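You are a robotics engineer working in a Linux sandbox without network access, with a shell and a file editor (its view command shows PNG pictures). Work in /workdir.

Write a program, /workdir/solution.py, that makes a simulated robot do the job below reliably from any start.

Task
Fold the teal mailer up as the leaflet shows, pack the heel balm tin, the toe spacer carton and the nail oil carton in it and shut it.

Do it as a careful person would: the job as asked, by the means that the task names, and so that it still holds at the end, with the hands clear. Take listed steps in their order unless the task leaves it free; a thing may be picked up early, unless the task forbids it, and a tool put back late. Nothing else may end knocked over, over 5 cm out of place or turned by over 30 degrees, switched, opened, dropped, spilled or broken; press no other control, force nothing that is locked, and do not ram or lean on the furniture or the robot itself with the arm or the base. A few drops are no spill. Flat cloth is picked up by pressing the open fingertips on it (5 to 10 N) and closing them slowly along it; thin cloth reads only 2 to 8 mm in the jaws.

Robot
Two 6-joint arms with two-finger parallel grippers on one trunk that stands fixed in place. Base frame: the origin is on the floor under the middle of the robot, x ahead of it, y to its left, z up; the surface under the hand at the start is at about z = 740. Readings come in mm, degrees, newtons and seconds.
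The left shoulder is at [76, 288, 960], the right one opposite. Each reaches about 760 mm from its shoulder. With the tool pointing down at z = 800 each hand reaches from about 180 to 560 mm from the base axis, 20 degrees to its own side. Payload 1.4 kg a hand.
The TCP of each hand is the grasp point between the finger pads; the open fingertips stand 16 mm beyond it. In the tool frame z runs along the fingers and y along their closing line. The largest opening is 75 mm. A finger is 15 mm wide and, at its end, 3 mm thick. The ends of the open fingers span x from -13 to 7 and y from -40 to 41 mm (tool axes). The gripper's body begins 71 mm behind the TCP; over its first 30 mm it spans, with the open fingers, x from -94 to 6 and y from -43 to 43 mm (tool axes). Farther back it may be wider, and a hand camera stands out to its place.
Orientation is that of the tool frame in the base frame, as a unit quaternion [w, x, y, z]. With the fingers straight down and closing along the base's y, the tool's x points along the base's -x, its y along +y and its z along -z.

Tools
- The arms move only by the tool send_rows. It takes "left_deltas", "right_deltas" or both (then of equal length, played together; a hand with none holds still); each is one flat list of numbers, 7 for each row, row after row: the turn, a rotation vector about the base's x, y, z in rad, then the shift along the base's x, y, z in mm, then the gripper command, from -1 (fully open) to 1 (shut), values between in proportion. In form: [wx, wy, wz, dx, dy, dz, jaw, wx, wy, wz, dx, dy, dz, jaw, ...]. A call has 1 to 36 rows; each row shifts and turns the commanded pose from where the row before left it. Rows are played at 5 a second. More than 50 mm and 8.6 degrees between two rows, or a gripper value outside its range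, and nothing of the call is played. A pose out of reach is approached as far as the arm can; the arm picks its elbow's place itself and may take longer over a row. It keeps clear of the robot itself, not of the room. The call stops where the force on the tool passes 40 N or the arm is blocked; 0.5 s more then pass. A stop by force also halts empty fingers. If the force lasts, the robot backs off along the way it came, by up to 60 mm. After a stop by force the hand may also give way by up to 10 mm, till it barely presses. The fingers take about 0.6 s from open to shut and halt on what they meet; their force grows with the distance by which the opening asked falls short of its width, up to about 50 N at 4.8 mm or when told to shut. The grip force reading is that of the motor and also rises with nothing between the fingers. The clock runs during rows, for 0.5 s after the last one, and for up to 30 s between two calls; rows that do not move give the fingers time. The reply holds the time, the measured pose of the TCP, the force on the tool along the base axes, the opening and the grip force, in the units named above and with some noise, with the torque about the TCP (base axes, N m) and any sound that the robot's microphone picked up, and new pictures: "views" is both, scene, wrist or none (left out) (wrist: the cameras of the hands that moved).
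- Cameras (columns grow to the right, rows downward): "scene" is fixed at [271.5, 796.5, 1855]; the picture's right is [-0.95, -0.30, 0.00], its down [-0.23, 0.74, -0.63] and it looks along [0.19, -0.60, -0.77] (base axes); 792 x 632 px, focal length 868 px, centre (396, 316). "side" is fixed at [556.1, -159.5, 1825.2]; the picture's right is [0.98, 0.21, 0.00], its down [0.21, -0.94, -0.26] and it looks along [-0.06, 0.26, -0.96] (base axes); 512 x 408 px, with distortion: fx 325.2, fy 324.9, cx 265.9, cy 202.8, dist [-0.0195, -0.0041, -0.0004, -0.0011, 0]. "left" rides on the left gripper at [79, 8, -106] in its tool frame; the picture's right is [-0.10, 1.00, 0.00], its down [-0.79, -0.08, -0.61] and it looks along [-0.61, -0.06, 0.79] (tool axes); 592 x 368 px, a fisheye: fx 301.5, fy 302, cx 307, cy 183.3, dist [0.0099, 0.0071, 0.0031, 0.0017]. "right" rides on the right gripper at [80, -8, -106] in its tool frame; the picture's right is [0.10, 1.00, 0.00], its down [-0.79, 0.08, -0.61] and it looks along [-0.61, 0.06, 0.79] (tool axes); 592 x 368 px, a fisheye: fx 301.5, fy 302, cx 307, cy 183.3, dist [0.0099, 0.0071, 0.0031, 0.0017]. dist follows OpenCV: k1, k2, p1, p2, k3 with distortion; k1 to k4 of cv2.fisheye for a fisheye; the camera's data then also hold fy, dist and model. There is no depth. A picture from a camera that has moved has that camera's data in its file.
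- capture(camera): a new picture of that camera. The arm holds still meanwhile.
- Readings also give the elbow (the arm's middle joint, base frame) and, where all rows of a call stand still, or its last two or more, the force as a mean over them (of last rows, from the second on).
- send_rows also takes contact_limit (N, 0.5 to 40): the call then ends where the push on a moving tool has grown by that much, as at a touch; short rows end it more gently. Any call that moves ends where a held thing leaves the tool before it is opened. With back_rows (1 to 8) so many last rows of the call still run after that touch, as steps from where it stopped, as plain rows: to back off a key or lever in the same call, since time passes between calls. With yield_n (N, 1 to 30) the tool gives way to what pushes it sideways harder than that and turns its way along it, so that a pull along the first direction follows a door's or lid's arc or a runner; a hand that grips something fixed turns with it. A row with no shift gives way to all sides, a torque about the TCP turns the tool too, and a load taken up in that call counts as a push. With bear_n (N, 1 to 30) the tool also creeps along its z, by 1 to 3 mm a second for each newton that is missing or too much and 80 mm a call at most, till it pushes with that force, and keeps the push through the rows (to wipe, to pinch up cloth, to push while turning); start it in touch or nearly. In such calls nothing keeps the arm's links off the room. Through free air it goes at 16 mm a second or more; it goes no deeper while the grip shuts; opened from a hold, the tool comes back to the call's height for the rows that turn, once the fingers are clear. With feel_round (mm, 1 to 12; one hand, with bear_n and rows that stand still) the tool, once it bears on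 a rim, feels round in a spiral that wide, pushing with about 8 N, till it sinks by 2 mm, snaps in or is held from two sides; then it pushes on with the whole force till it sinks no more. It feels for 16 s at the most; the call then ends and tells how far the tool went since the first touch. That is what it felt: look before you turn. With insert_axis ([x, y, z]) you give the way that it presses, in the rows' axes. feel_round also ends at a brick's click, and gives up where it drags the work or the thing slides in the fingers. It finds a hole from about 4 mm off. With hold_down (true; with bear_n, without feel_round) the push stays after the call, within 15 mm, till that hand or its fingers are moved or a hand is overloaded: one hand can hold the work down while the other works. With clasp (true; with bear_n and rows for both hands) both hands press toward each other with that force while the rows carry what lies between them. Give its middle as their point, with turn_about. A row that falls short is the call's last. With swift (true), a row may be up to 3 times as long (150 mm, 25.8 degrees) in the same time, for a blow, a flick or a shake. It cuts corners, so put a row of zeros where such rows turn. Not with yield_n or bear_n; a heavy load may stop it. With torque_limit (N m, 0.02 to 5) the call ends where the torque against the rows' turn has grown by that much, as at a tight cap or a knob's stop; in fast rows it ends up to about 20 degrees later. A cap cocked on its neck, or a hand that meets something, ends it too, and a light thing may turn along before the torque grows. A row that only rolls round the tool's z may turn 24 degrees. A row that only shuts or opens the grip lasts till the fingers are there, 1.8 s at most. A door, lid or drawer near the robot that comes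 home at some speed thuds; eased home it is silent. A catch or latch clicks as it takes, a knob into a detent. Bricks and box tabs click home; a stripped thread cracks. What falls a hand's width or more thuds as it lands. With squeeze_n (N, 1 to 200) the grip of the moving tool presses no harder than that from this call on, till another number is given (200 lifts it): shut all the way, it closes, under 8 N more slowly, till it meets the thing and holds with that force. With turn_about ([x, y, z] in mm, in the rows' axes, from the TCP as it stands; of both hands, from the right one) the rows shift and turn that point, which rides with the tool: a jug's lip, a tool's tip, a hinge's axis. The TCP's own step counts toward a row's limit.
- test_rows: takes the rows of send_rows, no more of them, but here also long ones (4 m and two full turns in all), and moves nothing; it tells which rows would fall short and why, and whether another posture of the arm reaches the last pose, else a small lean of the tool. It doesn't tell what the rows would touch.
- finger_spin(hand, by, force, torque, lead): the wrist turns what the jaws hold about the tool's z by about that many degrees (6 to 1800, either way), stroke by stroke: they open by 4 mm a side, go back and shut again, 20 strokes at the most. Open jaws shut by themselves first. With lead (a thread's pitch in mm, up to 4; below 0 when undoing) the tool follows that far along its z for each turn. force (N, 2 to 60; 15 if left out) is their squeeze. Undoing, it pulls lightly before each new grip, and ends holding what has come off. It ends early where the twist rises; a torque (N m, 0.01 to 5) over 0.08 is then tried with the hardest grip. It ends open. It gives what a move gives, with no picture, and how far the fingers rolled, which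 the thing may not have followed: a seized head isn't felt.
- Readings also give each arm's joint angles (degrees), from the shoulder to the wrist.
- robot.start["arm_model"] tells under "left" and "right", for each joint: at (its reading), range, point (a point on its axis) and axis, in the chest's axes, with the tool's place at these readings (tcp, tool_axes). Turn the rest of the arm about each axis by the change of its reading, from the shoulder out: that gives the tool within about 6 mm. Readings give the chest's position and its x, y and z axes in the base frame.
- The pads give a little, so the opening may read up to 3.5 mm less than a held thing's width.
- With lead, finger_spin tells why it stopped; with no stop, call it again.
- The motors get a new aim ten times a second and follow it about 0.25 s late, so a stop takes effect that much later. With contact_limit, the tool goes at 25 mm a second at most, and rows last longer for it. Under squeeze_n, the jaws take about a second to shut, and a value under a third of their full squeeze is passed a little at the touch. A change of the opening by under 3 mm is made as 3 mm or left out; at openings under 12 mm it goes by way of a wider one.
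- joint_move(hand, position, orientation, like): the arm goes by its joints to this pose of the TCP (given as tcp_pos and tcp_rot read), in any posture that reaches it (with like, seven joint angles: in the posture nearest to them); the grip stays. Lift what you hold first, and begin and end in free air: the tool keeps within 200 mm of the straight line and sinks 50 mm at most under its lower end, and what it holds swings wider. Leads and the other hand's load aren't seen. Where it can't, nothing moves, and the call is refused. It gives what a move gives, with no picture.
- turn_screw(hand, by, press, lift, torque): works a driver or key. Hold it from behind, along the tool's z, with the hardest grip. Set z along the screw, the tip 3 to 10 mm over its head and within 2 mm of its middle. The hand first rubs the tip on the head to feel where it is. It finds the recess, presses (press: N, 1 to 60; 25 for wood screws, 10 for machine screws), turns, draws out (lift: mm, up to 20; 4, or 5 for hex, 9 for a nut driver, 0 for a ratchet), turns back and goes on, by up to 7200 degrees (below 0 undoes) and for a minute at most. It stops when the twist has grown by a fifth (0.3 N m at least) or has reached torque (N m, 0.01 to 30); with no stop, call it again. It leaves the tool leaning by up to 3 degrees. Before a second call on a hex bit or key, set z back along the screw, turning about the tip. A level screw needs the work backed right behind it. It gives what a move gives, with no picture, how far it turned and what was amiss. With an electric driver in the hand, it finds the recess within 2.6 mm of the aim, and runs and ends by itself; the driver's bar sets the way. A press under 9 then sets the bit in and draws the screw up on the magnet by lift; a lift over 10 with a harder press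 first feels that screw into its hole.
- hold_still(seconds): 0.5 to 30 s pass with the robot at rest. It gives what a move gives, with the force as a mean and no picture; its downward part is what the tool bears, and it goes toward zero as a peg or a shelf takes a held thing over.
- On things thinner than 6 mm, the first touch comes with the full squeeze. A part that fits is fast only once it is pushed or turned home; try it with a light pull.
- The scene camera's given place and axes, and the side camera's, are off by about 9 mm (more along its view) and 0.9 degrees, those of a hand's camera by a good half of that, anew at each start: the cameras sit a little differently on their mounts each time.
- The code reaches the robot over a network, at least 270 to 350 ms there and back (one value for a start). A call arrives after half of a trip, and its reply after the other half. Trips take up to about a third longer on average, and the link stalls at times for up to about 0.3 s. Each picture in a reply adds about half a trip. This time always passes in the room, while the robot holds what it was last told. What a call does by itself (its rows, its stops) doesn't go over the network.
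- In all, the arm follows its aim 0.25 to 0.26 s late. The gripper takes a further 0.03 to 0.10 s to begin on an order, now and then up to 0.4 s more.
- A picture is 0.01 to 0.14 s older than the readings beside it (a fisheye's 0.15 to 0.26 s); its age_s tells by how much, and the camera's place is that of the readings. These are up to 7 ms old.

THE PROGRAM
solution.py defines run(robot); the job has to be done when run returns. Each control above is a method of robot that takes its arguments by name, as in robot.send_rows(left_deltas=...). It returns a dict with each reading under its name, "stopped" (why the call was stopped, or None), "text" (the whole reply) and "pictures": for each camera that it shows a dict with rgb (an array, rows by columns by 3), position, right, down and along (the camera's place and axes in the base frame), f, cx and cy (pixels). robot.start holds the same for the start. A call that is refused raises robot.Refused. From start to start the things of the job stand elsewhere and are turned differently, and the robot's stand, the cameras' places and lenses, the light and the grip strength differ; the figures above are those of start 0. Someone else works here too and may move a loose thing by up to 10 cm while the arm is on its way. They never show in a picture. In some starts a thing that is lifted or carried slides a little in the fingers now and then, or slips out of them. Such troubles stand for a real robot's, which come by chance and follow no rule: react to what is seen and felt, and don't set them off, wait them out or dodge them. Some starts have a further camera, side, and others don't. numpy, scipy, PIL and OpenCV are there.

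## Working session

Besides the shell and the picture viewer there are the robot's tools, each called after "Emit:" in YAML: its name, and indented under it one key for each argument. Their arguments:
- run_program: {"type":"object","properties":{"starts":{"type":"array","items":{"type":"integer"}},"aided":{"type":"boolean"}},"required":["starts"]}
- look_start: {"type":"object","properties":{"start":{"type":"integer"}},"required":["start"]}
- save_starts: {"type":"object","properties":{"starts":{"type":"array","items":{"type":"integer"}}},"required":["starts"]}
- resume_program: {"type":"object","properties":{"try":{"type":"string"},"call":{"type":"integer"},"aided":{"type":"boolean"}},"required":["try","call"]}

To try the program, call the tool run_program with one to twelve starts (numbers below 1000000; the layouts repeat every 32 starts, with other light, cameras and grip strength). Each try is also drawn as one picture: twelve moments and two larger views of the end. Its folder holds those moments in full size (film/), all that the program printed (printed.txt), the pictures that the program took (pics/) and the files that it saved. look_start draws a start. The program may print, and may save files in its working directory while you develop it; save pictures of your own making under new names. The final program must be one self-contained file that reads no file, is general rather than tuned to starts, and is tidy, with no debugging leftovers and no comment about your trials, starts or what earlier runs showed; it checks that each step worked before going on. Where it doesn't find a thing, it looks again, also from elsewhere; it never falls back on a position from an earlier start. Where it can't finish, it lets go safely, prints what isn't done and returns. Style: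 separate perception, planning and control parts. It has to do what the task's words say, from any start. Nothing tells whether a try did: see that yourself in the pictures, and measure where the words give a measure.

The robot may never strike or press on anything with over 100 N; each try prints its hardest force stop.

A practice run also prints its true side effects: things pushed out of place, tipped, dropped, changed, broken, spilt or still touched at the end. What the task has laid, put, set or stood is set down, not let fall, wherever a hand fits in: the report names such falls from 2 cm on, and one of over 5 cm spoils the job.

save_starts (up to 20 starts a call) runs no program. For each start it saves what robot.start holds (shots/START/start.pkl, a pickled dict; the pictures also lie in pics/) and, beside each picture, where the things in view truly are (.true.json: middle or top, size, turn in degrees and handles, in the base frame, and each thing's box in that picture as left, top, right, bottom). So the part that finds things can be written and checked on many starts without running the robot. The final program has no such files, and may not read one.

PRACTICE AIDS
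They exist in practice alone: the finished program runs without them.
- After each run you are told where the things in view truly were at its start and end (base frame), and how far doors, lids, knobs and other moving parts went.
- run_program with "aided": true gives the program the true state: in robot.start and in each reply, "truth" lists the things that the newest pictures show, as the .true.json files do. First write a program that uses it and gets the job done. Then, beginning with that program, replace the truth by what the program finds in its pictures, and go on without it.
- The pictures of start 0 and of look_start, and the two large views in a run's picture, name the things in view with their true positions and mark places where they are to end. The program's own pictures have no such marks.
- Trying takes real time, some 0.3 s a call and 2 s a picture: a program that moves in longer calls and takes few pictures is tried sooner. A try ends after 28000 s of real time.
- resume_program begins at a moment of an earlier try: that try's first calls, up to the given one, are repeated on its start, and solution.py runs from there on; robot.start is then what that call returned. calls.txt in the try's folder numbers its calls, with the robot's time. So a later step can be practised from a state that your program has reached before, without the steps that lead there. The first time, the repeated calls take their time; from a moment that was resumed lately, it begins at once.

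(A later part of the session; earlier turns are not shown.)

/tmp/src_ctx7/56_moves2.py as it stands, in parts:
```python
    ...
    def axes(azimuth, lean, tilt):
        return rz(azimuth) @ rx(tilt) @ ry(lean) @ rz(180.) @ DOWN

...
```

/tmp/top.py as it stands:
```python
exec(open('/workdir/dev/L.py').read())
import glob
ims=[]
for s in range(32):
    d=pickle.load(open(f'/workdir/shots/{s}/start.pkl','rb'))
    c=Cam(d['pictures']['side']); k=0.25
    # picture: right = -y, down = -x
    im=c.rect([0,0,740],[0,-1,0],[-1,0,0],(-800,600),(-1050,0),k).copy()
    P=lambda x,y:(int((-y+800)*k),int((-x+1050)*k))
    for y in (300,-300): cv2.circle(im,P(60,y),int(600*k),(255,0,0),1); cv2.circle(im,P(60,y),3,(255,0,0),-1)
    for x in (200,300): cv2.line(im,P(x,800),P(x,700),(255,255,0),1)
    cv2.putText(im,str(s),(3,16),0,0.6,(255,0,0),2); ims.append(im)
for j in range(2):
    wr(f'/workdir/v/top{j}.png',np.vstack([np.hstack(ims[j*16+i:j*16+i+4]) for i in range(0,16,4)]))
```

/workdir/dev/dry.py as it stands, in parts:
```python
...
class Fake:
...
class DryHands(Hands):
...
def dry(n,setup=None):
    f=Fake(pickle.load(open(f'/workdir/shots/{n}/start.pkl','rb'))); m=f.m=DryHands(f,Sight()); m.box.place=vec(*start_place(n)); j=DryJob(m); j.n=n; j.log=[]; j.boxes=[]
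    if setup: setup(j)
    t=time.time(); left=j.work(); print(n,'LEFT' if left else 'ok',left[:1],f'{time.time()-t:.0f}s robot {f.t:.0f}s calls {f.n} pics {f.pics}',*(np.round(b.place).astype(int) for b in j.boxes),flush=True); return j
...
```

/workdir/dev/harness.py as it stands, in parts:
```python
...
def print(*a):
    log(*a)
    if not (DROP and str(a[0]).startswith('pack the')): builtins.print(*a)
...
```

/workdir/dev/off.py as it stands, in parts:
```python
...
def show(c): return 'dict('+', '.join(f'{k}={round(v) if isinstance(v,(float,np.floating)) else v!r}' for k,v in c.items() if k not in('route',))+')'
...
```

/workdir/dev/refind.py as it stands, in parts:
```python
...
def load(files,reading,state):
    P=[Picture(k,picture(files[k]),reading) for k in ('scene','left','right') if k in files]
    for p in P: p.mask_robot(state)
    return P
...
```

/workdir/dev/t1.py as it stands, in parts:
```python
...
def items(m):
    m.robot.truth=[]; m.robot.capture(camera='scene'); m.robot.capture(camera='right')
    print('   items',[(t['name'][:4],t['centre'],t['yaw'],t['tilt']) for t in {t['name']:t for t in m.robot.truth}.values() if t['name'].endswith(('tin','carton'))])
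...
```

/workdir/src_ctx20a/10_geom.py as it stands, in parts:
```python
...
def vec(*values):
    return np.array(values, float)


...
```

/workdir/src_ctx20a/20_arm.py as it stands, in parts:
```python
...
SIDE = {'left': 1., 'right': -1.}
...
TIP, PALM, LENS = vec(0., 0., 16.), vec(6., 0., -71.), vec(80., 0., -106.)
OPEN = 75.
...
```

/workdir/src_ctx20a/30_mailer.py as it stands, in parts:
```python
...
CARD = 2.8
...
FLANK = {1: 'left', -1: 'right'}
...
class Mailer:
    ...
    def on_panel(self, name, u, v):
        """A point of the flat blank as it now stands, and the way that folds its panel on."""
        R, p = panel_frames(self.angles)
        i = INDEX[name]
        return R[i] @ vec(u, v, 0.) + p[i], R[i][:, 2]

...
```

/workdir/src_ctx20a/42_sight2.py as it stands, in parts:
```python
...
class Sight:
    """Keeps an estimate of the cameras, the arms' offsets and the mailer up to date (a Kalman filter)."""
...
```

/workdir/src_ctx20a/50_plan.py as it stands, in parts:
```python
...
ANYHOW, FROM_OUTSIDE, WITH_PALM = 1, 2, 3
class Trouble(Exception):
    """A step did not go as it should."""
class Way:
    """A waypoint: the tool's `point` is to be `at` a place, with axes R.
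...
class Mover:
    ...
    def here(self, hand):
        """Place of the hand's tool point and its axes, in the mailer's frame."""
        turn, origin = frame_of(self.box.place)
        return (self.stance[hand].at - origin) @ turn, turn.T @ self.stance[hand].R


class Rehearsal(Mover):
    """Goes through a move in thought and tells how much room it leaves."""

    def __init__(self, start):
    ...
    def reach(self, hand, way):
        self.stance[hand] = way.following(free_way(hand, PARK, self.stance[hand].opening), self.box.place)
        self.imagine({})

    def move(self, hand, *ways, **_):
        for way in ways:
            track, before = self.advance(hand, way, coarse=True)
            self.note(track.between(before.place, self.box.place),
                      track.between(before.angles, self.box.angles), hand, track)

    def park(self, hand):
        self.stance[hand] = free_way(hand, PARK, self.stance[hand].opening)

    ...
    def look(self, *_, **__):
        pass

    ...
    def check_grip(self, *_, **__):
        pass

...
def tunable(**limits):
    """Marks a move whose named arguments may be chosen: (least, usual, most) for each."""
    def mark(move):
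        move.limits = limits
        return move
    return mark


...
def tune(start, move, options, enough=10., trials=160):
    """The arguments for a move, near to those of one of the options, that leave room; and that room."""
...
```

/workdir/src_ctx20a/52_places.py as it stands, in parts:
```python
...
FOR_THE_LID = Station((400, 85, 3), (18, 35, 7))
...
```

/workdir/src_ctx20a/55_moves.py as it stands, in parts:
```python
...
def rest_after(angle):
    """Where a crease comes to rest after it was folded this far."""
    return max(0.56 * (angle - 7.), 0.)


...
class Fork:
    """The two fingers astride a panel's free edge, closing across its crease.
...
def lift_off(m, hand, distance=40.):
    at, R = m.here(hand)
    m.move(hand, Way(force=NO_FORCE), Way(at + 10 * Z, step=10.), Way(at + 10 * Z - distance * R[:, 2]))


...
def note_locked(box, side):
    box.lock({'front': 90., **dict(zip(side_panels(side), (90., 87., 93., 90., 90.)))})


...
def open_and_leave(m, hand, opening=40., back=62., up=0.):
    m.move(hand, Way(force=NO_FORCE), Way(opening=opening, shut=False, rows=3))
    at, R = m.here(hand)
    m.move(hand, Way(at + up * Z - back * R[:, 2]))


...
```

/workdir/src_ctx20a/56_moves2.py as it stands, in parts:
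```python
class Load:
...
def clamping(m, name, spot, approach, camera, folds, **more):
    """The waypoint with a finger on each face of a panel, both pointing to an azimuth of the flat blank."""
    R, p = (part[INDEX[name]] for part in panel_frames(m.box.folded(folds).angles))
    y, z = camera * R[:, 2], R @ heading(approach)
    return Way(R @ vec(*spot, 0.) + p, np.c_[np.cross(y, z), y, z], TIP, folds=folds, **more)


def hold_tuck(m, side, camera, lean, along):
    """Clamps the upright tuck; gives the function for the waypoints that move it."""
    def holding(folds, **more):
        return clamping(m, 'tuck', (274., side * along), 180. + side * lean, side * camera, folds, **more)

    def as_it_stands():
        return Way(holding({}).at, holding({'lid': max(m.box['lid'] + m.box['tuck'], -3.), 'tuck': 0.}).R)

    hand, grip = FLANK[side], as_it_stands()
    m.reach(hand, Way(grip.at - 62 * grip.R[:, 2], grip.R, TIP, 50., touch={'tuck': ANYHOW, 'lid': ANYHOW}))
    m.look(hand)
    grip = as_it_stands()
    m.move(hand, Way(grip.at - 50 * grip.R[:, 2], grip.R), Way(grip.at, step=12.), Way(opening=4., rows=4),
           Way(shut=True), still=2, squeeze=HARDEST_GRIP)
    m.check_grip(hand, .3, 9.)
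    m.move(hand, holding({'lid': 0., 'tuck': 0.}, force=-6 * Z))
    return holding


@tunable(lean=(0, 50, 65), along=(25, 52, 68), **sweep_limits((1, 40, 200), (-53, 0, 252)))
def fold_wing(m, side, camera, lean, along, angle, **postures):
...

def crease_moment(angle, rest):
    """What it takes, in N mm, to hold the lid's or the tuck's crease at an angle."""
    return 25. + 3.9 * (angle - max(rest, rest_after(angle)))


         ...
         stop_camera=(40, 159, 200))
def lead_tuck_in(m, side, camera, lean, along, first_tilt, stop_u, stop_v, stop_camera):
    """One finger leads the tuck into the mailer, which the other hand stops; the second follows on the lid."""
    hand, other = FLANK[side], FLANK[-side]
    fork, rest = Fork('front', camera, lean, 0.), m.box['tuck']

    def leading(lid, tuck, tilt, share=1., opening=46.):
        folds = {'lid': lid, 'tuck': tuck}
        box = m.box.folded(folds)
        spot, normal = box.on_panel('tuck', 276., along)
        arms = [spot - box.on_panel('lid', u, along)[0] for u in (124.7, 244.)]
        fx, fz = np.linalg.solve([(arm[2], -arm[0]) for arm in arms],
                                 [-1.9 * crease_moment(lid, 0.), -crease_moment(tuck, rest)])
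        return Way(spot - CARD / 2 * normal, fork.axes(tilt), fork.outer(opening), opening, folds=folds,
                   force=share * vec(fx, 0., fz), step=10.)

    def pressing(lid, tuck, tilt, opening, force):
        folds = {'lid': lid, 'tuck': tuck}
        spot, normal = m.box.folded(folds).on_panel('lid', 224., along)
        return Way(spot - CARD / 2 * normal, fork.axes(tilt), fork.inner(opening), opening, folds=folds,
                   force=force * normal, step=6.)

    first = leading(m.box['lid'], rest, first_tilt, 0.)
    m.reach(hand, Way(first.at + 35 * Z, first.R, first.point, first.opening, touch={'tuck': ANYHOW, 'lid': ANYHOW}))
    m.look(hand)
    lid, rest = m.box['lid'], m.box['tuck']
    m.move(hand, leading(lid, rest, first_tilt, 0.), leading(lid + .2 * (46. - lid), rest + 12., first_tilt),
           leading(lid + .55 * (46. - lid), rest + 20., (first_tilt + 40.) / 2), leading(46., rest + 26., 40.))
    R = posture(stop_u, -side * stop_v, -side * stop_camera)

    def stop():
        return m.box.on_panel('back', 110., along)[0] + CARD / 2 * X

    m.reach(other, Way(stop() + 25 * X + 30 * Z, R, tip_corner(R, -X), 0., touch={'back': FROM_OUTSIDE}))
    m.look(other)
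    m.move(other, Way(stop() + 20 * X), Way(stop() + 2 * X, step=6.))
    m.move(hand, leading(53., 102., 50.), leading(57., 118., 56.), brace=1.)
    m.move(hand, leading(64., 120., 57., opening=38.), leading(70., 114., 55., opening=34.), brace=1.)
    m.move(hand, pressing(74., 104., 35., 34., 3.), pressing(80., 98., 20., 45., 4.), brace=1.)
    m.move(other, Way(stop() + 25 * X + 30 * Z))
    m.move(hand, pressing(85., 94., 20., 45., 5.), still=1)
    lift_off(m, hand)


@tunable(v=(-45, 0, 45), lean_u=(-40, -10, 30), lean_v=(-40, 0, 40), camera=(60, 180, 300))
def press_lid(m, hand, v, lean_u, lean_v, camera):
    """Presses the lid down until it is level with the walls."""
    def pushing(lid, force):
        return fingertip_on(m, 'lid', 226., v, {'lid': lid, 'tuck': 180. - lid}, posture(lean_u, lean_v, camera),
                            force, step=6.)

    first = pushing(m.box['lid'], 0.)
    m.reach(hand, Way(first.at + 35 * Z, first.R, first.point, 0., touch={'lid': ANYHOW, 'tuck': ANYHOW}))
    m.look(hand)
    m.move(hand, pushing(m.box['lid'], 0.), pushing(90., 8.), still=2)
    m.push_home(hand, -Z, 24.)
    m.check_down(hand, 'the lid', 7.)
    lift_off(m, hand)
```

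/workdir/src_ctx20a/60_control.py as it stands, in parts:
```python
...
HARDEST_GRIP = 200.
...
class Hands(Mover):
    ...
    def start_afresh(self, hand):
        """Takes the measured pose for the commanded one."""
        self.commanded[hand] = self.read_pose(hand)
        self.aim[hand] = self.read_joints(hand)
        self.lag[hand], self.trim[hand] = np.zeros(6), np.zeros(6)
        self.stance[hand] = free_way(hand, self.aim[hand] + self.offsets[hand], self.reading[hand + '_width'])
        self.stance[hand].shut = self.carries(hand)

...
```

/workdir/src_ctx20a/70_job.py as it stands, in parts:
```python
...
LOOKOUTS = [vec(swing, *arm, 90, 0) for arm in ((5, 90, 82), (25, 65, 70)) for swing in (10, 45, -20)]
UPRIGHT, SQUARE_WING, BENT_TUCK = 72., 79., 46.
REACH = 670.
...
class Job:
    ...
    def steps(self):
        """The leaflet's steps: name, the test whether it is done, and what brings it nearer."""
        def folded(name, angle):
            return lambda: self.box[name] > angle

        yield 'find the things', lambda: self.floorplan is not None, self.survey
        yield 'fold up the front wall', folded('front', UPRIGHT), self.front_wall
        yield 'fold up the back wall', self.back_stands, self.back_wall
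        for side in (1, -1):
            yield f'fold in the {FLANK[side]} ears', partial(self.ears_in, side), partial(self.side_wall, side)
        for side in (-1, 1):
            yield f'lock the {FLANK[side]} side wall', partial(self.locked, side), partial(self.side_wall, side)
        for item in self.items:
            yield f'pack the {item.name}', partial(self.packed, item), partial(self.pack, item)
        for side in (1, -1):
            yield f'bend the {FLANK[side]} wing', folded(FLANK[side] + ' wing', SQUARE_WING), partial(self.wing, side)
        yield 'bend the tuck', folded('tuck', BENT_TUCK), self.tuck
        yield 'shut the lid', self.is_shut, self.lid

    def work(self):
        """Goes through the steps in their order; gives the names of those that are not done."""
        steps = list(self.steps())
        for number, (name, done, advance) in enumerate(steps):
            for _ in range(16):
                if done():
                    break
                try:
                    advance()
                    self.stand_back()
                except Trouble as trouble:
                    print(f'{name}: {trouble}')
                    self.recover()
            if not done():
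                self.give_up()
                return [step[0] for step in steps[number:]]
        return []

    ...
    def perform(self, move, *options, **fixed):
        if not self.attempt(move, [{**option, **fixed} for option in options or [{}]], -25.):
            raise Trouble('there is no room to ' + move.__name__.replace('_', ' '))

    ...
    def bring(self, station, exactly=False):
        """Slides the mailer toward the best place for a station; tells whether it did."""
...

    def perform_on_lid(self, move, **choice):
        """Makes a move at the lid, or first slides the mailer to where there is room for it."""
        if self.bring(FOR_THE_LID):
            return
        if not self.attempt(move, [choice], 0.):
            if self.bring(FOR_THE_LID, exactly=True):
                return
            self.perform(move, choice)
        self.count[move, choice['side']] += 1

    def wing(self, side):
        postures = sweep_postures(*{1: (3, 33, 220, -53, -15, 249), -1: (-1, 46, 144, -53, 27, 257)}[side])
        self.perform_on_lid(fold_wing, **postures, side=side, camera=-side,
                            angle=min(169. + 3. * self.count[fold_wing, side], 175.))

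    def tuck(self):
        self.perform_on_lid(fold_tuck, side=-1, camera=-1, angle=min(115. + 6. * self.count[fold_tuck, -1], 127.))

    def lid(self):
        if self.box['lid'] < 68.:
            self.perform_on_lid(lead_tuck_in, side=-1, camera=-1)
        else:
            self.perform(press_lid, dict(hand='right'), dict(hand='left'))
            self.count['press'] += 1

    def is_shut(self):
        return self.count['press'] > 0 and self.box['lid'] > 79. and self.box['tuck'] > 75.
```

```bash
cd /workdir && python3 - <<'P'
import re
p='src/56_moves2.py'; t=open(p).read()
t=t.replace("def lead_tuck_in(m, side, camera, lean, along, first_tilt, stop_u, stop_v, stop_camera):","def lead_tuck_in(m, side, camera, lean, along, first_tilt, stop_u, stop_v, stop_camera, radius):")
t=t.replace("box.on_panel('tuck', 276., along)","box.on_panel('tuck', 244. + radius, along)")
open(p,'w').write(t)
p='src/70_job.py'; t=open(p).read()
t=t.replace("self.perform_on_lid(lead_tuck_in, side=-1, camera=-1)","self.perform_on_lid(lead_tuck_in, side=-1, camera=-1, radius=RADIUS)")
open(p,'w').write(t)
P
cat > dev/r222.txt <<'E'
RESUME=('091_start222',349); FROM='shut'; THR=0.5
def prepare(job):
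    m=job.m
    for h in SIDE: m.reading=m.robot.start; m.start_afresh(h)
E
sh mk.sh "$(cat dev/r222.txt)
MAXTRY=1; SNAP={'lead_tuck_in':('scene',)}; SPLIT=True; RADIUS=22."
```

```text
(no output)
```

Emit:
resume_program:
  try: "090_start222"
  call: 397
  aided: true

```text
start 222: the program ran to its end; ended at 1016 s after 81 calls; force stops 0; side effects: none; picture: runs/094_start222/film.png
truly, at the start (base frame, mm): teal mailer middle [438.0, 176.0, 741.0], turned -108.0 degrees; heel balm tin middle [495.0, -271.0, 756.0], turned 81.0 degrees; teal mailer inside top [442.0, 175.0, 743.0], turned -108.0 degrees; toe spacer carton middle [415.0, -266.0, 756.0], turned 87.0 degrees; nail oil carton middle [340.0, -261.0, 757.0], turned 92.0 degrees; teal mailer right front ear middle [312.0, 82.0, 741.0], turned to -0.0 degrees (shut 90.0, open 0.0); order board middle [418.0, -266.0, 744.0], turned 86.0 degrees; teal mailer right wall top middle [387.0, 14.0, 741.0], turned to 0.0 degrees (shut 90.0, open 0.0); teal mailer right outer wall middle [397.0, 48.0, 741.0], turned to 0.0 degrees (shut 90.0, open 0.0); teal mailer right inner wall middle [376.0, -18.0, 741.0], turned to 0.0 degrees (shut 90.0, open 0.0); teal mailer front wall middle [349.0, 204.0, 741.0], turned to 0.0 degrees (shut 90.0, open 0.0); teal mailer right back ear middle [487.0, 27.0, 741.0], turned to 0.0 degrees (shut 90.0, open 0.0); teal mailer back wall middle [527.0, 148.0, 741.0], turned to -0.0 degrees (shut 90.0, open 0.0); teal mailer left front ear middle [389.0, 325.0, 741.0], turned to -0.0 degrees (shut 90.0, open 0.0); teal mailer right lid wing middle [580.0, 10.0, 741.0], turned to 0.0 degrees (shut 90.0, open 0.0); teal mailer left outer wall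 middle [478.0, 305.0, 741.0], turned to 0.0 degrees (shut 90.0, open 0.0)
truly, at the end (base frame, mm): teal mailer middle [308.0, -203.0, 749.0], turned -168.0 degrees; heel balm tin middle [372.0, -216.0, 759.0], turned 10.0 degrees; teal mailer inside top [309.0, -207.0, 751.0], turned -168.0 degrees; toe spacer carton middle [254.0, -237.0, 759.0], turned 102.0 degrees; nail oil carton middle [305.0, -220.0, 760.0], turned -78.0 degrees; teal mailer lid middle [316.0, -242.0, 868.0], turned to 22.3 degrees (shut 90.0, open 0.0); teal mailer tuck flap middle [306.0, -194.0, 913.0], turned to 88.8 degrees (shut 90.0, open 0.0); teal mailer right lid wing middle [222.0, -239.0, 860.0], turned to 90.2 degrees (shut 90.0, open 0.0); teal mailer left lid wing middle [402.0, -201.0, 860.0], turned to 89.1 degrees (shut 90.0, open 0.0); teal mailer back wall middle [321.0, -264.0, 781.0], turned to 89.8 degrees (shut 90.0, open 0.0); teal mailer right wall top middle [210.0, -224.0, 813.0], turned to 86.8 degrees (shut 90.0, open 0.0); teal mailer left wall top middle [406.0, -182.0, 813.0], turned to 85.8 degrees (shut 90.0, open 0.0); teal mailer right back ear middle [217.0, -258.0, 780.0], turned to 89.5 degrees (shut 90.0, open 0.0); teal mailer right inner wall middle [214.0, -223.0, 782.0], turned to 92.5 degrees (shut 90.0, open 0.0); teal mailer left inner wall middle [403.0, -183.0, 782.0], turned to 93.6 degrees (shut 90.0, open 0.0); order board middle [417.0, -266.0, 744.0], turned 86.0 degrees
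truly, parts that move: teal mailer right front ear turns from 90 (shut) to 0 (open) degrees: -0 at the start, -0 to -0 on the way, -0 at the end; teal mailer right wall top turns from 90 (shut) to 0 (open) degrees: 0 at the start, 0 to 86.9 on the way, 86.8 at the end; teal mailer right outer wall turns from 90 (shut) to 0 (open) degrees: 0 at the start, 0 to 89.6 on the way, 89.6 at the end; teal mailer right inner wall turns from 90 (shut) to 0 (open) degrees: 0 at the start, 0 to 92.5 on the way, 92.5 at the end; teal mailer front wall turns from 90 (shut) to 0 (open) degrees: 0 at the start, 0 to 91.1 on the way, 90.5 at the end; teal mailer right back ear turns from 90 (shut) to 0 (open) degrees: 0 at the start, 0 to 89.6 on the way, 89.5 at the end; teal mailer back wall turns from 90 (shut) to 0 (open) degrees: -0 at the start, -0 to 91.2 on the way, 89.8 at the end; teal mailer left front ear turns from 90 (shut) to 0 (open) degrees: -0 at the start, -0 to -0 on the way, -0 at the end
shut the lid: the mailer is not seen
letting go: the mailer is not seen
stopped
wall 08:38:23 08:43:10 calls 430 time 1014.3 real 287
```

```bash
cd /workdir && cat runs/094_start222/trace.txt | cut -c1-200
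```

```text
   [352] look lr 0.88 moved[12 -2 -1] [405 90 4] err [-9 -4 -1] fr=91(-1) li=-2(-0) LT=86(+1) LW=90(-1) RT=87(+0) RW=91(+2) tu=62(-3) 
# shut the lid @352 t=892 real=4
 = lead_tuck_in Lik=10@0/26 lean=22 along=22 first_tilt=40 stop_u=13 stop_v=48 stop_camera=159 side=-1 camera=-1 radius=22 
      ~354 travel r at [46 22 232] short [1 -5 -4] w 46.2
   [356] look r 0.85 [405 90 4] err [-8 -4 -1] RI=92(+0) 
      ~357 move r at [46 22 196] short [-5 0 2] w 46.2
   [358] peek [405 90 4] err [-8 -4 -1] tu=71(-10) 
      ~359 move r at [23 22 188] short [-4 -2 -1] w 46.0
   [360] peek [405 90 4] err [-8 -4 -1] ba=91(-1) li=7(+1) tu=82(-9) 
      ~361 move r at [-10 22 168] short [-10 -2 -7] w 45.8
   [362] peek [405 90 4] err [-8 -4 -1] li=19(+5) tu=90(-10) 
      ~363 move r at [-42 22 133] short [-10 0 -10] w 46.0
   [364] peek [406 90 4] err [-9 -4 -1] li=36(+10) tu=104(-17) 
      ~366 travel l at [88 22 80] short [3 3 -4] w 0.0
   [368] look l 0.88 [406 90 4] err [-6 -4 -1] li=34(-2) 
      ~369 move l at [80 22 50] short [7 -0 3] w 0.0
   [370] peek [406 90 4] err [-6 -4 -1]  
      ~371 move l at [62 22 50] short [3 -1 5] w 0.0
   [372] peek [406 90 4] err [-6 -4 -1]  
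      ~373 move r at [-50 22 112] short [-11 10 -2] w 46.4
   [374] peek [400 87 5] err [-0 -2 -2] li=38(+15) tu=128(-26) 
      ~375 move r at [-47 22 102] short [-16 25 6] w 45.1
   [376] peek [382 80 9] err [18 6 -5] tu=147(-29) 
   TEXT 377 ['stopped in row 2 (right hand): the held thing left the tool; the commanded pose is now the measured one']
      ~378 move r at [-50 22 89] short [-20 30 0] w 38.3
   [379] peek [378 75 8] err [22 11 -5] li=44(+20) tu=152(-32) 
      ~380 move r at [-54 22 78] short [-20 30 -1] w 35.0
   [381] peek [376 73 8] err [24 13 -5] li=51(+19) tu=151(-37) 
      ~382 move r at [-38 22 88] short [-16 7 -15] w 32.8
   [383] peek [360 89 6] err [40 -3 -3] li=41(+33) tu=151(-47) 
      ~384 move r at [-40 22 78] short [-24 6 -26] w 43.6
   [385] peek [360 89 6] err [40 -3 -3] li=32(+48) tu=139(-41) 
      ~386 move l at [85 22 80] short [3 1 3] w 0.0
   [387] peek [360 89 6] err [40 -3 -3]  
      ~388 move r at [-41 22 70] short [-27 5 -33] w 43.8
   [389] peek [360 89 6] err [40 -4 -3] ba=90(+3) li=36(+49) TILT 2
      ~390 move r at [-41 22 70] short [-28 5 -34] w 43.8
   [391] peek [360 89 6] err [40 -4 -3]  TILT 2
      ~392 move r at [-41 22 80] short [-26 5 -26] w 43.6
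   [393] peek [360 89 6] err [40 -4 -3] li=33(+52) 
      ~394 move r at [-54 7 114] short [-6 2 0] w 43.1
   [395] peek [322 74 6] err [78 12 -2] ba=91(+2) li=24(+61) tu=132(-38) 
      ~396 travel l at [-58 279 271] short [6 2 1] w 0.0
      ~398 travel r at [-98 -442 271] short [0 0 -1] w 44.2
   [401] look lr 0.15 UNSEEN [321 -276 -82] err [78 362 85] ba=90(+3) li=11(+74) tu=132(-38) TILT 30
      ~402 travel l at [-73 173 263] short [1 1 2] w 0.0
      ~403 travel r at [-100 -335 263] short [-2 -2 -5] w 44.0
   [406] look lr 0.28 UNSEEN [308 -195 -80] err [92 281 83] li=11(+74) tu=131(-37) TILT 14
shut the lid: the mailer is not seen
      ~407 move l at [-73 173 270] short [-2 1 -1] w 0.0
      ~408 move r at [-100 -335 263] short [-0 -1 -4] w 54.3
      ~409 move r at [-101 -335 270] short [-1 -2 -1] w 54.3
      ~410 travel l at [-58 279 271] short [-4 -3 1] w 0.0
      ~411 travel r at [-98 -442 271] short [0 2 6] w 54.8
   [414] look lr 0.39 UNSEEN [341 -273 -84] err [59 359 87] fr=90(-0) li=8(+76) tu=112(-18) TILT 28
      ~415 travel l at [-73 173 263] short [1 1 3] w 0.0
      ~416 travel r at [-100 -335 263] short [-2 -2 3] w 54.3
   [419] look lr 0.21 UNSEEN [311 -208 -80] err [89 293 83] li=8(+76) tu=112(-18) TILT 9
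letting go: the mailer is not seen
   [422] look lr 0.22 UNSEEN [311 -208 -80] err [89 293 83] li=8(+76) tu=112(-18) TILT 9
      ~423 move l at [-73 173 270] short [1 -0 -0] w 0.0
   TEXT 424 ['heard: thud, thud']
      ~424 move r at [-100 -335 263] short [2 -2 -1] w 66.4
      ~425 move r at [-101 -335 270] short [1 -2 -4] w 66.4
      ~426 travel l at [-58 279 271] short [-0 -1 -0] w 0.0
      ~427 travel r at [-98 -442 271] short [1 -3 -5] w 66.4
   [430] look lr 0.89 moved[-102 -290 -82] [308 -203 -78] err [-11 -1 -1] li=22(-1) RW=90(+1) tu=89(-2) 
stopped
wall 08:38:23 08:43:10 calls 430 time 1014.3 real 287
```

```bash
cd /workdir && cp src_ctx20a/* src/ && grep -n "def open_and_leave" -A10 src/55_moves.py && python3 - <<'P'
p='src/56_moves2.py'; t=open(p).read()
old=t[t.index("def hold_tuck("):t.index("@tunable(lean=(0, 50, 65), along=(25")]
new='''def clamp_tuck(m, side, camera, lean, along):
    """Clamps the tuck of the open lid; gives the function for the waypoints that move it."""
    def holding(folds, **more):
        return clamping(m, 'tuck', (274., side * along), 180. + side * lean, side * camera, folds, **more)

    def as_it_stands():
        return Way(holding({}).at, holding({'lid': max(m.box['lid'] + m.box['tuck'], -3.), 'tuck': 0.}).R)

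    hand, grip = FLANK[side], as_it_stands()
    m.reach(hand, Way(grip.at - 62 * grip.R[:, 2], grip.R, TIP, 50., touch={'tuck': ANYHOW, 'lid': ANYHOW}))
    m.look(hand)
    grip = as_it_stands()
    m.move(hand, Way(grip.at - 50 * grip.R[:, 2], grip.R), Way(grip.at, step=12.), Way(opening=4., rows=4),
           Way(shut=True), still=2, squeeze=HARDEST_GRIP)
    m.check_grip(hand, .3, 9.)
    return holding


def hold_tuck(m, side, *grip):
    """Holds the lid and its tuck upright."""
    holding = clamp_tuck(m, side, *grip)
    m.move(FLANK[side], holding({'lid': 0., 'tuck': 0.}, force=-6 * Z))
    return holding


'''
t=t.replace(old,new)
t=t.replace('''def crease_moment(angle, rest):''','''@tunable(lean=(-20, 50, 65), along=(-30, 0, 60), tuck=(0, 22, 30))
def bend_lid(m, side, camera, lean, along, tuck):
    """Draws a stiff lid over by its clamped tuck, so far that it stays half shut."""
    hand, holding = FLANK[side], clamp_tuck(m, side, camera, lean, along)
    first, farthest, last = (m.box['lid'], m.box['tuck']), (72., tuck), (rest_after(72.), 50.)
    for ends, force in (((first, farthest), -5 * Z), ((farthest, last), -2 * Z)):
        m.move(hand, *(holding({'lid': a, 'tuck': b}, force=force) for a, b in np.linspace(*ends, 7)), still=2)
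    open_and_leave(m, hand)


def crease_moment(angle, rest):''')
t=t.replace('''    m.look(other)
    m.move(other, Way(stop() + 20 * X)''','''    m.look(other)
    m.check_folded('lid', 34.)
    m.move(other, Way(stop() + 20 * X)''')
t=t.replace('''    m.move(hand, pressing(85., 94., 20., 45., 5.), still=1)
    lift_off(m, hand)
''','''    m.move(hand, pressing(85., 94., 20., 45., 5.), still=1)
    lift_off(m, hand)
    m.move(hand, Way(opening=OPEN, rows=4))
''')
open(p,'w').write(t)
p='src/50_plan.py'; t=open(p).read()
t=t.replace('''        return (self.stance[hand].at - origin) @ turn, turn.T @ self.stance[hand].R
''','''        return (self.stance[hand].at - origin) @ turn, turn.T @ self.stance[hand].R

    def check_folded(self, name, least):
        if self.box[name] < least:
            raise Trouble(f'the {name} stands at {self.box[name]:.0f} degrees, not {least:.0f} or more')
''')
open(p,'w').write(t)
P
cat dev/dry.py | head -60
```

```text
451:def open_and_leave(m, hand, opening=40., back=62., up=0.):
452-    m.move(hand, Way(force=NO_FORCE), Way(opening=opening, shut=False, rows=3))
453-    at, R = m.here(hand)
454-    m.move(hand, Way(at + up * Z - back * R[:, 2]))
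455-
456-
457-@tunable(lean_u=(0, 12, 45), lean_v=(10, 62, 65), camera=(60, 179, 300))
458-def stand_back_wall(m, side, lean_u, lean_v, camera, push):
459-    """Nudges the back wall on until its ears rest on the base."""
460-    hand, R = FLANK[side], posture(lean_u, side * lean_v, side * camera)
461-
"""dry run with perfect sight: python3 dev/dry.py starts..."""
import os; os.environ['OPENBLAS_NUM_THREADS']='1'; os.environ['OMP_NUM_THREADS']='1'
exec(open('/workdir/dev/top.py').read().split("if __name__")[0])
from scipy.spatial.transform import Rotation as Ro
cv2.setNumThreads(1)
class Fake:
    class Refused(Exception): pass
    def __init__(s,start): s.pose={}; s.start=start; s.t=0; s.n=0; s.pics=0; s.m=None
    def rep(s):
        r=dict(time_s=s.t,stopped=None,text='',pictures={})
        for h in SIDE:
            p,R=s.pose.get(h,s.m.commanded[h]); q=Ro.from_matrix(R).as_quat()
            r.update({h+'_tcp_pos':list(p),h+'_tcp_rot':[q[3],*q[:3]],h+'_force':[0,0,0],h+'_width':s.m.stance[h].opening})
        return r
    def send_rows(s,left_deltas=None,right_deltas=None,**k):
        for h,d in (('left',left_deltas),('right',right_deltas)):
            if d is not None:
                d=np.reshape(d,(-1,7)); assert 1<=len(d)<=36 and np.linalg.norm(d[:,:3],axis=1).max()<np.radians(8.6) and np.linalg.norm(d[:,3:6],axis=1).max()<50 and np.abs(d[:,6]).max()<=1; n=len(d)
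                p,R=s.pose.get(h,s.m.commanded[h])
                for r in d: p=p+r[3:6]; R=Ro.from_rotvec(r[:3]).as_matrix()@R
                s.pose[h]=p,R
        s.t+=.2*n+.85; s.n+=1; return s.rep()
class DryHands(Hands):
    def check_grip(s,*a): pass
    def until_clicks(s,c,a): return a[:1]
    def observe(s,*h): s.robot.pics+=1+len(h); return True
    def look_at(s,i): s.robot.pics+=1
    def move(s,hand,*w,**k):
        super().move(hand,*w,**k)
        if s.load: st=s.stance['right']; s.true[s.load.item.name]=vec(*st.at[:2],np.degrees(np.arctan2(st.R[0,1],-st.R[1,1]))-s.load.flip)
class DryJob(Job):
    def survey(s):
        n=s.n; s.stand_back(); s.board.place=board(n).place; s.m.true={i.name:vec(*layout(n)[i.name]['centre'][:2],layout(n)[i.name]['yaw']) for i in s.items}
        for i in s.items: s.spot(i)
        s.m.blocks=[s.board,*s.items]; s.board_home=s.board.place.copy(); s.floorplan=Floorplan(EDGE[n],max(np.vstack(s.box.outlines())[:,0].max()+25.,700.))
    def find_board(s,seeds):
        s.m.blocks=[s.board,*s.items]
        if s.count['board']==1:
            s.count['board']+=1; d=30*unit((shoulder('right')-s.board.place)*(X+Y)); s.board.place+=d; s.m.true[s.tin.name]+=d
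    def spot(s,i): s.note(i,s.m.true[i.name],0); return True
    def attempt(s,move,options,least):
        t=time.time(); c,room=tune(s.m,move,options); y=why(s.m,move,c,1)
        if V or room<(LIM if room>=least else 99): print(f'  {s.n} {move.__name__} {y}{"" if room>=least else " REFUSED"} at',np.round(s.box.place).astype(int),*([show({k:v for k,v in c.items() if k!='item'}),f'{time.time()-t:.1f}s'] if V else []))
        if room>=least:
            move(s.m,**c); s.log.append(move.__name__)
            if 'route' in c: s.boxes.append(s.box.folded({}))
        return room>=least
V=os.environ.get('V'); LIM=float(os.environ.get('LIM',-6))
def dry(n,setup=None):
    f=Fake(pickle.load(open(f'/workdir/shots/{n}/start.pkl','rb'))); m=f.m=DryHands(f,Sight()); m.box.place=vec(*start_place(n)); j=DryJob(m); j.n=n; j.log=[]; j.boxes=[]
    if setup: setup(j)
    t=time.time(); left=j.work(); print(n,'LEFT' if left else 'ok',left[:1],f'{time.time()-t:.0f}s robot {f.t:.0f}s calls {f.n} pics {f.pics}',*(np.round(b.place).astype(int) for b in j.boxes),flush=True); return j
if sys.argv[0].endswith('dry.py'):
    for n in sys.argv[1:]: dry(int(n))
```

```bash
cd /workdir && python3 - <<'P'
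p='src/70_job.py'; t=open(p).read()
t=t.replace("72., 79., 46.","72., 79., 33.")
old=t[t.index("        def folded(name, angle):"):t.index("    def work(self):")]
new='''        yield 'find the things', lambda: self.floorplan is not None, self.survey
        yield 'fold up the front wall', partial(self.folded, 'front', UPRIGHT), self.front_wall
        yield 'fold up the back wall', self.back_stands, self.back_wall
        for side in (1, -1):
            yield f'fold in the {FLANK[side]} ears', partial(self.ears_in, side), partial(self.side_wall, side)
        for side in (-1, 1):
            yield f'lock the {FLANK[side]} side wall', partial(self.locked, side), partial(self.side_wall, side)
        for item in self.items:
            yield f'pack the {item.name}', partial(self.packed, item), partial(self.pack, item)
        yield from self.lid_flaps()
        yield 'shut the lid', self.is_shut, self.lid

    def lid_flaps(self):
        for side, flank in FLANK.items():
            yield f'bend the {flank} wing', partial(self.folded, flank + ' wing', SQUARE_WING), partial(self.wing, side)
        yield 'bend the tuck', partial(self.folded, 'tuck', BENT_TUCK), self.tuck

    def folded(self, name, angle):
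        return self.box[name] > angle

'''
t=t.replace(old,new)
old=t[t.index("    def perform_on_lid("):t.index("    def wing(self, side):")]
new='''    def perform_on_lid(self, move, **choice):
        """Makes a move at the lid, or first slides the mailer to where there is room for it."""
        if self.bring(FOR_THE_LID) or tune(self.m, move, [choice])[1] < 0. and self.bring(FOR_THE_LID, exactly=True):
            return
        self.count[move, choice['side']] += 1
        self.perform(move, choice)

'''
t=t.replace(old,new)
old=t[t.index("    def tuck(self):"):t.index("    def is_shut(self):")]
new='''    def tuck(self):
        self.perform_on_lid(fold_tuck, side=-1, camera=-1, angle=115.)

    def lid(self):
        """A lid that has sprung open again has its flaps put right and is bent, before it is led down anew."""
        flaps_due = [advance for _, done, advance in self.lid_flaps() if not done()]
        if self.box['lid'] >= 68.:
            self.perform(press_lid, dict(hand='right'), dict(hand='left'))
            self.count['press'] += 1
        elif self.box['lid'] > 30. or self.count[lead_tuck_in, -1] <= self.count[bend_lid, -1]:
            self.perform_on_lid(lead_tuck_in, side=-1, camera=-1)
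        elif flaps_due:
            flaps_due[0]()
        else:
            self.perform_on_lid(bend_lid, side=-1, camera=-1)

'''
t=t.replace(old,new)
open(p,'w').write(t)
P
cat > dev/t3.py <<'P'
import sys; sys.argv=['x']
exec(open('/workdir/dev/dry.py').read())
def setup(j):
    pass
f=Fake(pickle.load(open('/workdir/shots/0/start.pkl','rb'))); m=f.m=DryHands(f,Sight())
for h in SIDE: m.park(h)
for s in (1,-1): note_locked(m.box,s)
m.box['back']=90; m.box['left wing']=m.box['right wing']=90
for place in ((400,85,3),(385,60,-4),(415,110,10),(385,110,8),(415,60,-4)):
  for lid,tuck in ((0,60),(15,66),(28,70)):
    m.box.place=vec(*place); m.box['lid']=lid; m.box['tuck']=tuck
    c,room=tune(m,bend_lid,[dict(side=-1,camera=-1)]); print(place,lid,tuck,why(m,bend_lid,c,1),show(c))
P
python3 dev/t3.py
```

```text
(400, 85, 3) 0 60 Rtrunk=-28@13/25 dict(lean=36, along=0, tuck=0, side=-1, camera=-1)
(400, 85, 3) 15 66 Rtrunk=-28@12/25 dict(lean=36, along=1, tuck=0, side=-1, camera=-1)
(400, 85, 3) 28 70 Rtrunk=-54@0/25 dict(lean=34, along=-9, tuck=18, side=-1, camera=-1)
(385, 60, -4) 0 60 Rtrunk=-33@13/25 dict(lean=24, along=1, tuck=0, side=-1, camera=-1)
(385, 60, -4) 15 66 Rtrunk=-33@12/25 dict(lean=25, along=0, tuck=0, side=-1, camera=-1)
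(385, 60, -4) 28 70 Rtrunk=-54@0/25 dict(lean=32, along=-13, tuck=19, side=-1, camera=-1)
(415, 110, 10) 0 60 Rtrunk=-26@13/25 dict(lean=65, along=2, tuck=0, side=-1, camera=-1)
(415, 110, 10) 15 66 Rtrunk=-21@12/25 dict(lean=33, along=6, tuck=0, side=-1, camera=-1)
(415, 110, 10) 28 70 Rik=-34@0/25 dict(lean=65, along=-30, tuck=0, side=-1, camera=-1)
(385, 110, 8) 0 60 Rtrunk=-31@13/25 dict(lean=45, along=0, tuck=0, side=-1, camera=-1)
(385, 110, 8) 15 66 Rtrunk=-31@12/25 dict(lean=45, along=1, tuck=0, side=-1, camera=-1)
(385, 110, 8) 28 70 Rtrunk=-54@10/25 dict(lean=65, along=-11, tuck=15, side=-1, camera=-1)
(415, 60, -4) 0 60 Rtrunk=-25@13/25 dict(lean=20, along=0, tuck=0, side=-1, camera=-1)
(415, 60, -4) 15 66 Rtrunk=-25@12/25 dict(lean=20, along=2, tuck=0, side=-1, camera=-1)
(415, 60, -4) 28 70 Rtrunk=-54@10/25 dict(lean=65, along=-30, tuck=19, side=-1, camera=-1)
```

```bash
cd /workdir && cat > dev/t3.py <<'P'
import sys; A=sys.argv[1:]; sys.argv=['x']
exec(open('/workdir/dev/dry.py').read())
f=Fake(pickle.load(open('/workdir/shots/0/start.pkl','rb'))); m=f.m=DryHands(f,Sight())
for h in SIDE: m.park(h)
for s in (1,-1): note_locked(m.box,s)
m.box['back']=90; m.box['left wing']=m.box['right wing']=90
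side=int(A[0])
for cam in (-1,1):
 for yaw in (-60,-30,0,30,60):
  row=[]
  for x,y in ((400,85),(440,85),(480,85),(400,160),(440,160),(480,160)):
    m.box.place=vec(x,y,yaw); m.box['lid']=8; m.box['tuck']=64
    c,room=tune(m,bend_lid,[dict(side=side,camera=cam,lean=l) for l in (50,10)],trials=30); row.append(f"{room:4.0f}({c['lean']:3.0f},{c['tuck']:2.0f})")
  print(side,cam,f'{yaw:4d}',*row,flush=True)
P
(python3 dev/t3.py -1 > /tmp/a.txt &  python3 dev/t3.py 1 > /tmp/b.txt; wait); cat /tmp/a.txt /tmp/b.txt
```

```text
-1 -1  -60  -54( 50,22)  -19( 47,22)    3( 48,19)  -54( 53,16)  -39( 54,18)  -12( 60,18)
-1 -1  -30  -54( 49,19)  -54( 49,19)   -9( 21,25)  -54( 49,19)  -54( 49,19)  -25( 30,26)
-1 -1    0  -54( 10,22)  -40( 65,16)  -19( 65,13)  -54( 10,22)  -31( 65,27)   -1( 65,17)
-1 -1   30  -52( 65,20)  -14( 65,13)    2( 65,13)  -13( 65,13)    0( 65,13)    8( 65,13)
-1 -1   60  -38( 27,16)  -20( 27,16)   -3( 27,16)  -14( 49,15)    0( 43,16)    8( 27,16)
-1 1  -60  -54( 56,20)  -40( 65,27)  -20( 60,22)  -54( 60,18)  -36( 65,27)  -18( 60,22)
-1 1  -30  -54( 47,18)  -30( 65,17)  -12( 60,16)  -54( 47,18)  -23( 65,27)  -14( 52,24)
-1 1    0  -39( 65,20)  -24( 65,16)  -10( 65,13)  -11( 65,13)   -9( 57,17)   -7( 38,17)
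-1 1   30  -10( 65,17)  -13( 57,16)  -10( 50,18)  -13( 53,16)  -10( 47,17)   -7( 42,16)
-1 1   60   -1( 27,16)    3( 27,16)    3( 27,16)   10( 37,20)    1( 18,20)   10( 20,18)
1 -1  -60  -63( 50,22)  -74( 47,18)  -75( 19,19)  -59( 43,23)  -67( 39,22)  -62(-19,19)
1 -1  -30 -103(-20,19)  -54( 50,16)  -37( 48,16)  -50( 65,22)  -95( 42,20)  -69( 63,21)
1 -1    0  -54( -0,15)  -50(  1,12)  -32(-19,15)  -54(-11,15)  -51( -8,12)  -38(-20,15)
1 -1   30  -54( 40,12)  -49( 18,22)  -23( 13,16)  -51(-14,19)  -54( 25,13)  -24(  9,15)
1 -1   60  -54( 50,18)  -21( 41,17)   12( 41,17)  -54( 46,15)  -27( 41,17)    4( 40,15)
1 1  -60    3( 20,12)    3( 20,12)    3( 20,12)  -40( 19,16)    7(  1,12)    7(  4,15)
1 1  -30  -40( 59,18)  -11( 48,15)   -7( 48,15)  -45( 52,18)  -59( 52,19)  -23( 27,16)
1 1    0  -72( 65,13)  -49( 65,13)  -28( 65,13)  -64( 65,14)  -43( 65,14)  -24( 65,14)
1 1   30  -81( 32,20)  -54( 26,12)  -46( 23,13)  -75(-20,20)  -75( 25,13)  -54( 18,12)
1 1   60  -54( 50,15)  -54( 45,17)  -22( 52,16)  -61(  9,20)  -54( 41,15)  -33( 49,14)
```

```bash
cd /workdir && python3 - <<'P'
p='src/56_moves2.py'; t=open('src_ctx20a/56_moves2.py').read()
old=t[t.index("def crease_moment("):t.index("    first = leading(m.box['lid'], rest, first_tilt, 0.)")]
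new='''def astride_lid(m, fork, name, spot, lid, tuck, tilt, opening, force, step=6.):
    """The waypoint with a fork's outer finger on a spot of the tuck, or its inner one on a spot of the lid."""
    folds = {'lid': lid, 'tuck': tuck}
    at, normal = m.box.folded(folds).on_panel(name, *spot)
    finger = fork.outer if name == 'tuck' else fork.inner
    return Way(at - CARD / 2 * normal, fork.axes(tilt), finger(opening), opening, folds=folds, force=force * normal,
               step=step)


def reach_over_lid(m, hand, way, opening):
    m.reach(hand, Way(way.at + 35 * Z, way.R, way.point, opening, touch={'tuck': ANYHOW, 'lid': ANYHOW}))
    m.look(hand)


@tunable(lean=(-30, 0, 40), along=(-55, 0, 55), tilt=(-12, -5, 10))
def bend_lid(m, side, camera, lean, along, tilt):
    """With a finger on either side of the tuck's crease, draws the lid so far over that it stays half shut."""
    hand, fork = FLANK[side], Fork('front', camera, lean, 0.)
    leading, pressing = (partial(astride_lid, m, fork, name, (u, along)) for name, u in (('tuck', 264.), ('lid', 224.)))
    reach_over_lid(m, hand, leading(m.box['lid'], m.box['tuck'], tilt, 32., 0.), 32.)
    lid = m.box['lid']
    m.move(hand, leading(lid, m.box['tuck'], tilt, 32., 0.), leading(lid + .3 * (32. - lid), 85., tilt, 32., 3.),
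           leading(32., 95., tilt, 32., 3.))
    m.move(hand, pressing(42., 85., tilt, 36., 3.), pressing(60., 70., tilt, 45., 3.),
           pressing(80., 70., tilt, 45., 4.), still=2)
    m.move(hand, pressing(62., 70., tilt, 45., 2.), pressing(rest_after(80.), 65., tilt, 45., 0.))
    lift_off(m, hand)


def crease_moment(angle, rest):
    """What it takes, in N mm, to hold the lid's or the tuck's crease at an angle."""
    return 25. + 3.9 * (angle - max(rest, rest_after(angle)))


@tunable(lean=(-15, 22, 35), along=(-45, 22, 45), first_tilt=(5, 40, 40), stop_u=(-10, 13, 25), stop_v=(0, 48, 50),
         stop_camera=(40, 159, 200))
def lead_tuck_in(m, side, camera, lean, along, first_tilt, stop_u, stop_v, stop_camera):
    """One finger leads the tuck into the mailer, which the other hand stops; the second follows on the lid."""
    hand, other = FLANK[side], FLANK[-side]
    fork, rest = Fork('front', camera, lean, 0.), m.box['tuck']
    pressing = partial(astride_lid, m, fork, 'lid', (224., along))

    def leading(lid, tuck, tilt, share=1., opening=46.):
        way = astride_lid(m, fork, 'tuck', (276., along), lid, tuck, tilt, opening, 0., 10.)
        box = m.box.folded(way.folds)
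        arms = [box.on_panel('tuck', 276., along)[0] - box.on_panel('lid', u, along)[0] for u in (124.7, 244.)]
        fx, fz = np.linalg.solve([(arm[2], -arm[0]) for arm in arms],
                                 [-1.9 * crease_moment(lid, 0.), -crease_moment(tuck, rest)])
        way.force = share * vec(fx, 0., fz)
        return way

'''
t=t.replace(old,new)
t=t.replace('''    first = leading(m.box['lid'], rest, first_tilt, 0.)
    m.reach(hand, Way(first.at + 35 * Z, first.R, first.point, first.opening, touch={'tuck': ANYHOW, 'lid': ANYHOW}))
    m.look(hand)
''','''    reach_over_lid(m, hand, leading(m.box['lid'], rest, first_tilt, 0.), 46.)
''')
t=t.replace('''    first = pushing(m.box['lid'], 0.)
    m.reach(hand, Way(first.at + 35 * Z, first.R, first.point, 0., touch={'lid': ANYHOW, 'tuck': ANYHOW}))
    m.look(hand)
''','''    reach_over_lid(m, hand, pushing(m.box['lid'], 0.), 0.)
''')
t=t.replace('''    m.look(other)
    m.move(other, Way(stop() + 20 * X)''','''    m.look(other)
    m.check_folded('lid', 34.)
    m.move(other, Way(stop() + 20 * X)''')
t=t.replace('''    m.move(hand, pressing(85., 94., 20., 45., 5.), still=1)
    lift_off(m, hand)
''','''    m.move(hand, pressing(85., 94., 20., 45., 5.), still=1)
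    lift_off(m, hand)
    m.move(hand, Way(opening=OPEN, rows=4))
''')
open(p,'w').write(t)
P
cat > dev/t3.py <<'P'
import sys; A=sys.argv[1:]; sys.argv=['x']
exec(open('/workdir/dev/dry.py').read())
f=Fake(pickle.load(open('/workdir/shots/0/start.pkl','rb'))); m=f.m=DryHands(f,Sight())
for h in SIDE: m.park(h)
for s in (1,-1): note_locked(m.box,s)
m.box['back']=90; m.box['left wing']=m.box['right wing']=90
cam=int(A[0])
for place in ((400,85,3),(385,60,-4),(415,110,10),(385,110,8),(420,60,-4),(450,85,3)):
  for lid,tuck in ((0,60),(25,70)):
    m.box.place=vec(*place); m.box['lid']=lid; m.box['tuck']=tuck
    c,room=tune(m,bend_lid,[dict(side=1,camera=cam)]); print(place,lid,tuck,why(m,bend_lid,c,1),show(c))
P
(python3 dev/t3.py -1 > /tmp/a.txt &  python3 dev/t3.py 1 > /tmp/b.txt; wait); cat /tmp/a.txt /tmp/b.txt
```

```text
(400, 85, 3) 0 60 Lik=11@0/19 dict(lean=-20, along=40, tilt=-6, side=1, camera=-1)
(400, 85, 3) 25 70 Lbox=11@9/18 dict(lean=-28, along=25, tilt=-7, side=1, camera=-1)
(385, 60, -4) 0 60 Rik=12@0/19 dict(lean=-20, along=11, tilt=-4, side=1, camera=-1)
(385, 60, -4) 25 70 Lik=11@9/18 dict(lean=-16, along=11, tilt=-7, side=1, camera=-1)
(415, 110, 10) 0 60 Lbox=10@10/19 dict(lean=-30, along=46, tilt=-5, side=1, camera=-1)
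(415, 110, 10) 25 70 Rik=12@0/18 dict(lean=-20, along=53, tilt=-12, side=1, camera=-1)
(385, 110, 8) 0 60 Rik=12@0/19 dict(lean=-19, along=53, tilt=-9, side=1, camera=-1)
(385, 110, 8) 25 70 Rik=12@0/18 dict(lean=-19, along=53, tilt=-9, side=1, camera=-1)
(420, 60, -4) 0 60 Rik=12@0/19 dict(lean=-23, along=-3, tilt=-1, side=1, camera=-1)
(420, 60, -4) 25 70 Rik=12@0/18 dict(lean=-16, along=-1, tilt=-6, side=1, camera=-1)
(450, 85, 3) 0 60 Lik=12@0/19 dict(lean=-23, along=9, tilt=-2, side=1, camera=-1)
(450, 85, 3) 25 70 Lik=10@9/18 dict(lean=-16, along=11, tilt=-7, side=1, camera=-1)
(400, 85, 3) 0 60 Lik=11@0/19 dict(lean=14, along=-4, tilt=4, side=1, camera=1)
(400, 85, 3) 25 70 Lik=11@0/18 dict(lean=7, along=0, tilt=-3, side=1, camera=1)
(385, 60, -4) 0 60 Rik=12@0/19 dict(lean=23, along=9, tilt=1, side=1, camera=1)
(385, 60, -4) 25 70 Lik=10@0/18 dict(lean=7, along=0, tilt=-3, side=1, camera=1)
(415, 110, 10) 0 60 Rik=12@0/19 dict(lean=14, along=-4, tilt=4, side=1, camera=1)
(415, 110, 10) 25 70 Lik=11@0/18 dict(lean=7, along=0, tilt=-3, side=1, camera=1)
(385, 110, 8) 0 60 Rik=12@0/19 dict(lean=13, along=-1, tilt=2, side=1, camera=1)
(385, 110, 8) 25 70 Rik=12@0/18 dict(lean=7, along=0, tilt=-3, side=1, camera=1)
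(420, 60, -4) 0 60 Rik=12@0/19 dict(lean=30, along=-18, tilt=3, side=1, camera=1)
(420, 60, -4) 25 70 Rik=12@0/18 dict(lean=13, along=-1, tilt=0, side=1, camera=1)
(450, 85, 3) 0 60 Rik=12@0/19 dict(lean=29, along=13, tilt=3, side=1, camera=1)
(450, 85, 3) 25 70 Lik=10@0/18 dict(lean=10, along=-2, tilt=2, side=1, camera=1)
```

```bash
cd /workdir && sed -i 's/@tunable(lean=(-30, 0, 40), along=(-55, 0, 55), tilt=(-12, -5, 10))/@tunable(lean=(-35, -20, 20), along=(-40, 15, 55), tilt=(-12, -5, 10))/' src/56_moves2.py && sed -i 's/self.perform_on_lid(bend_lid, side=-1, camera=-1)/self.perform_on_lid(bend_lid, side=1, camera=-1)/; s/self.count\[bend_lid, -1\]/self.count[bend_lid, 1]/' src/70_job.py && sh mk.sh "$(cat dev/r222.txt)
MAXTRY=6; SNAP={'bend_lid':('scene',)}; SPLIT=True"
```

```text
(no output)
```

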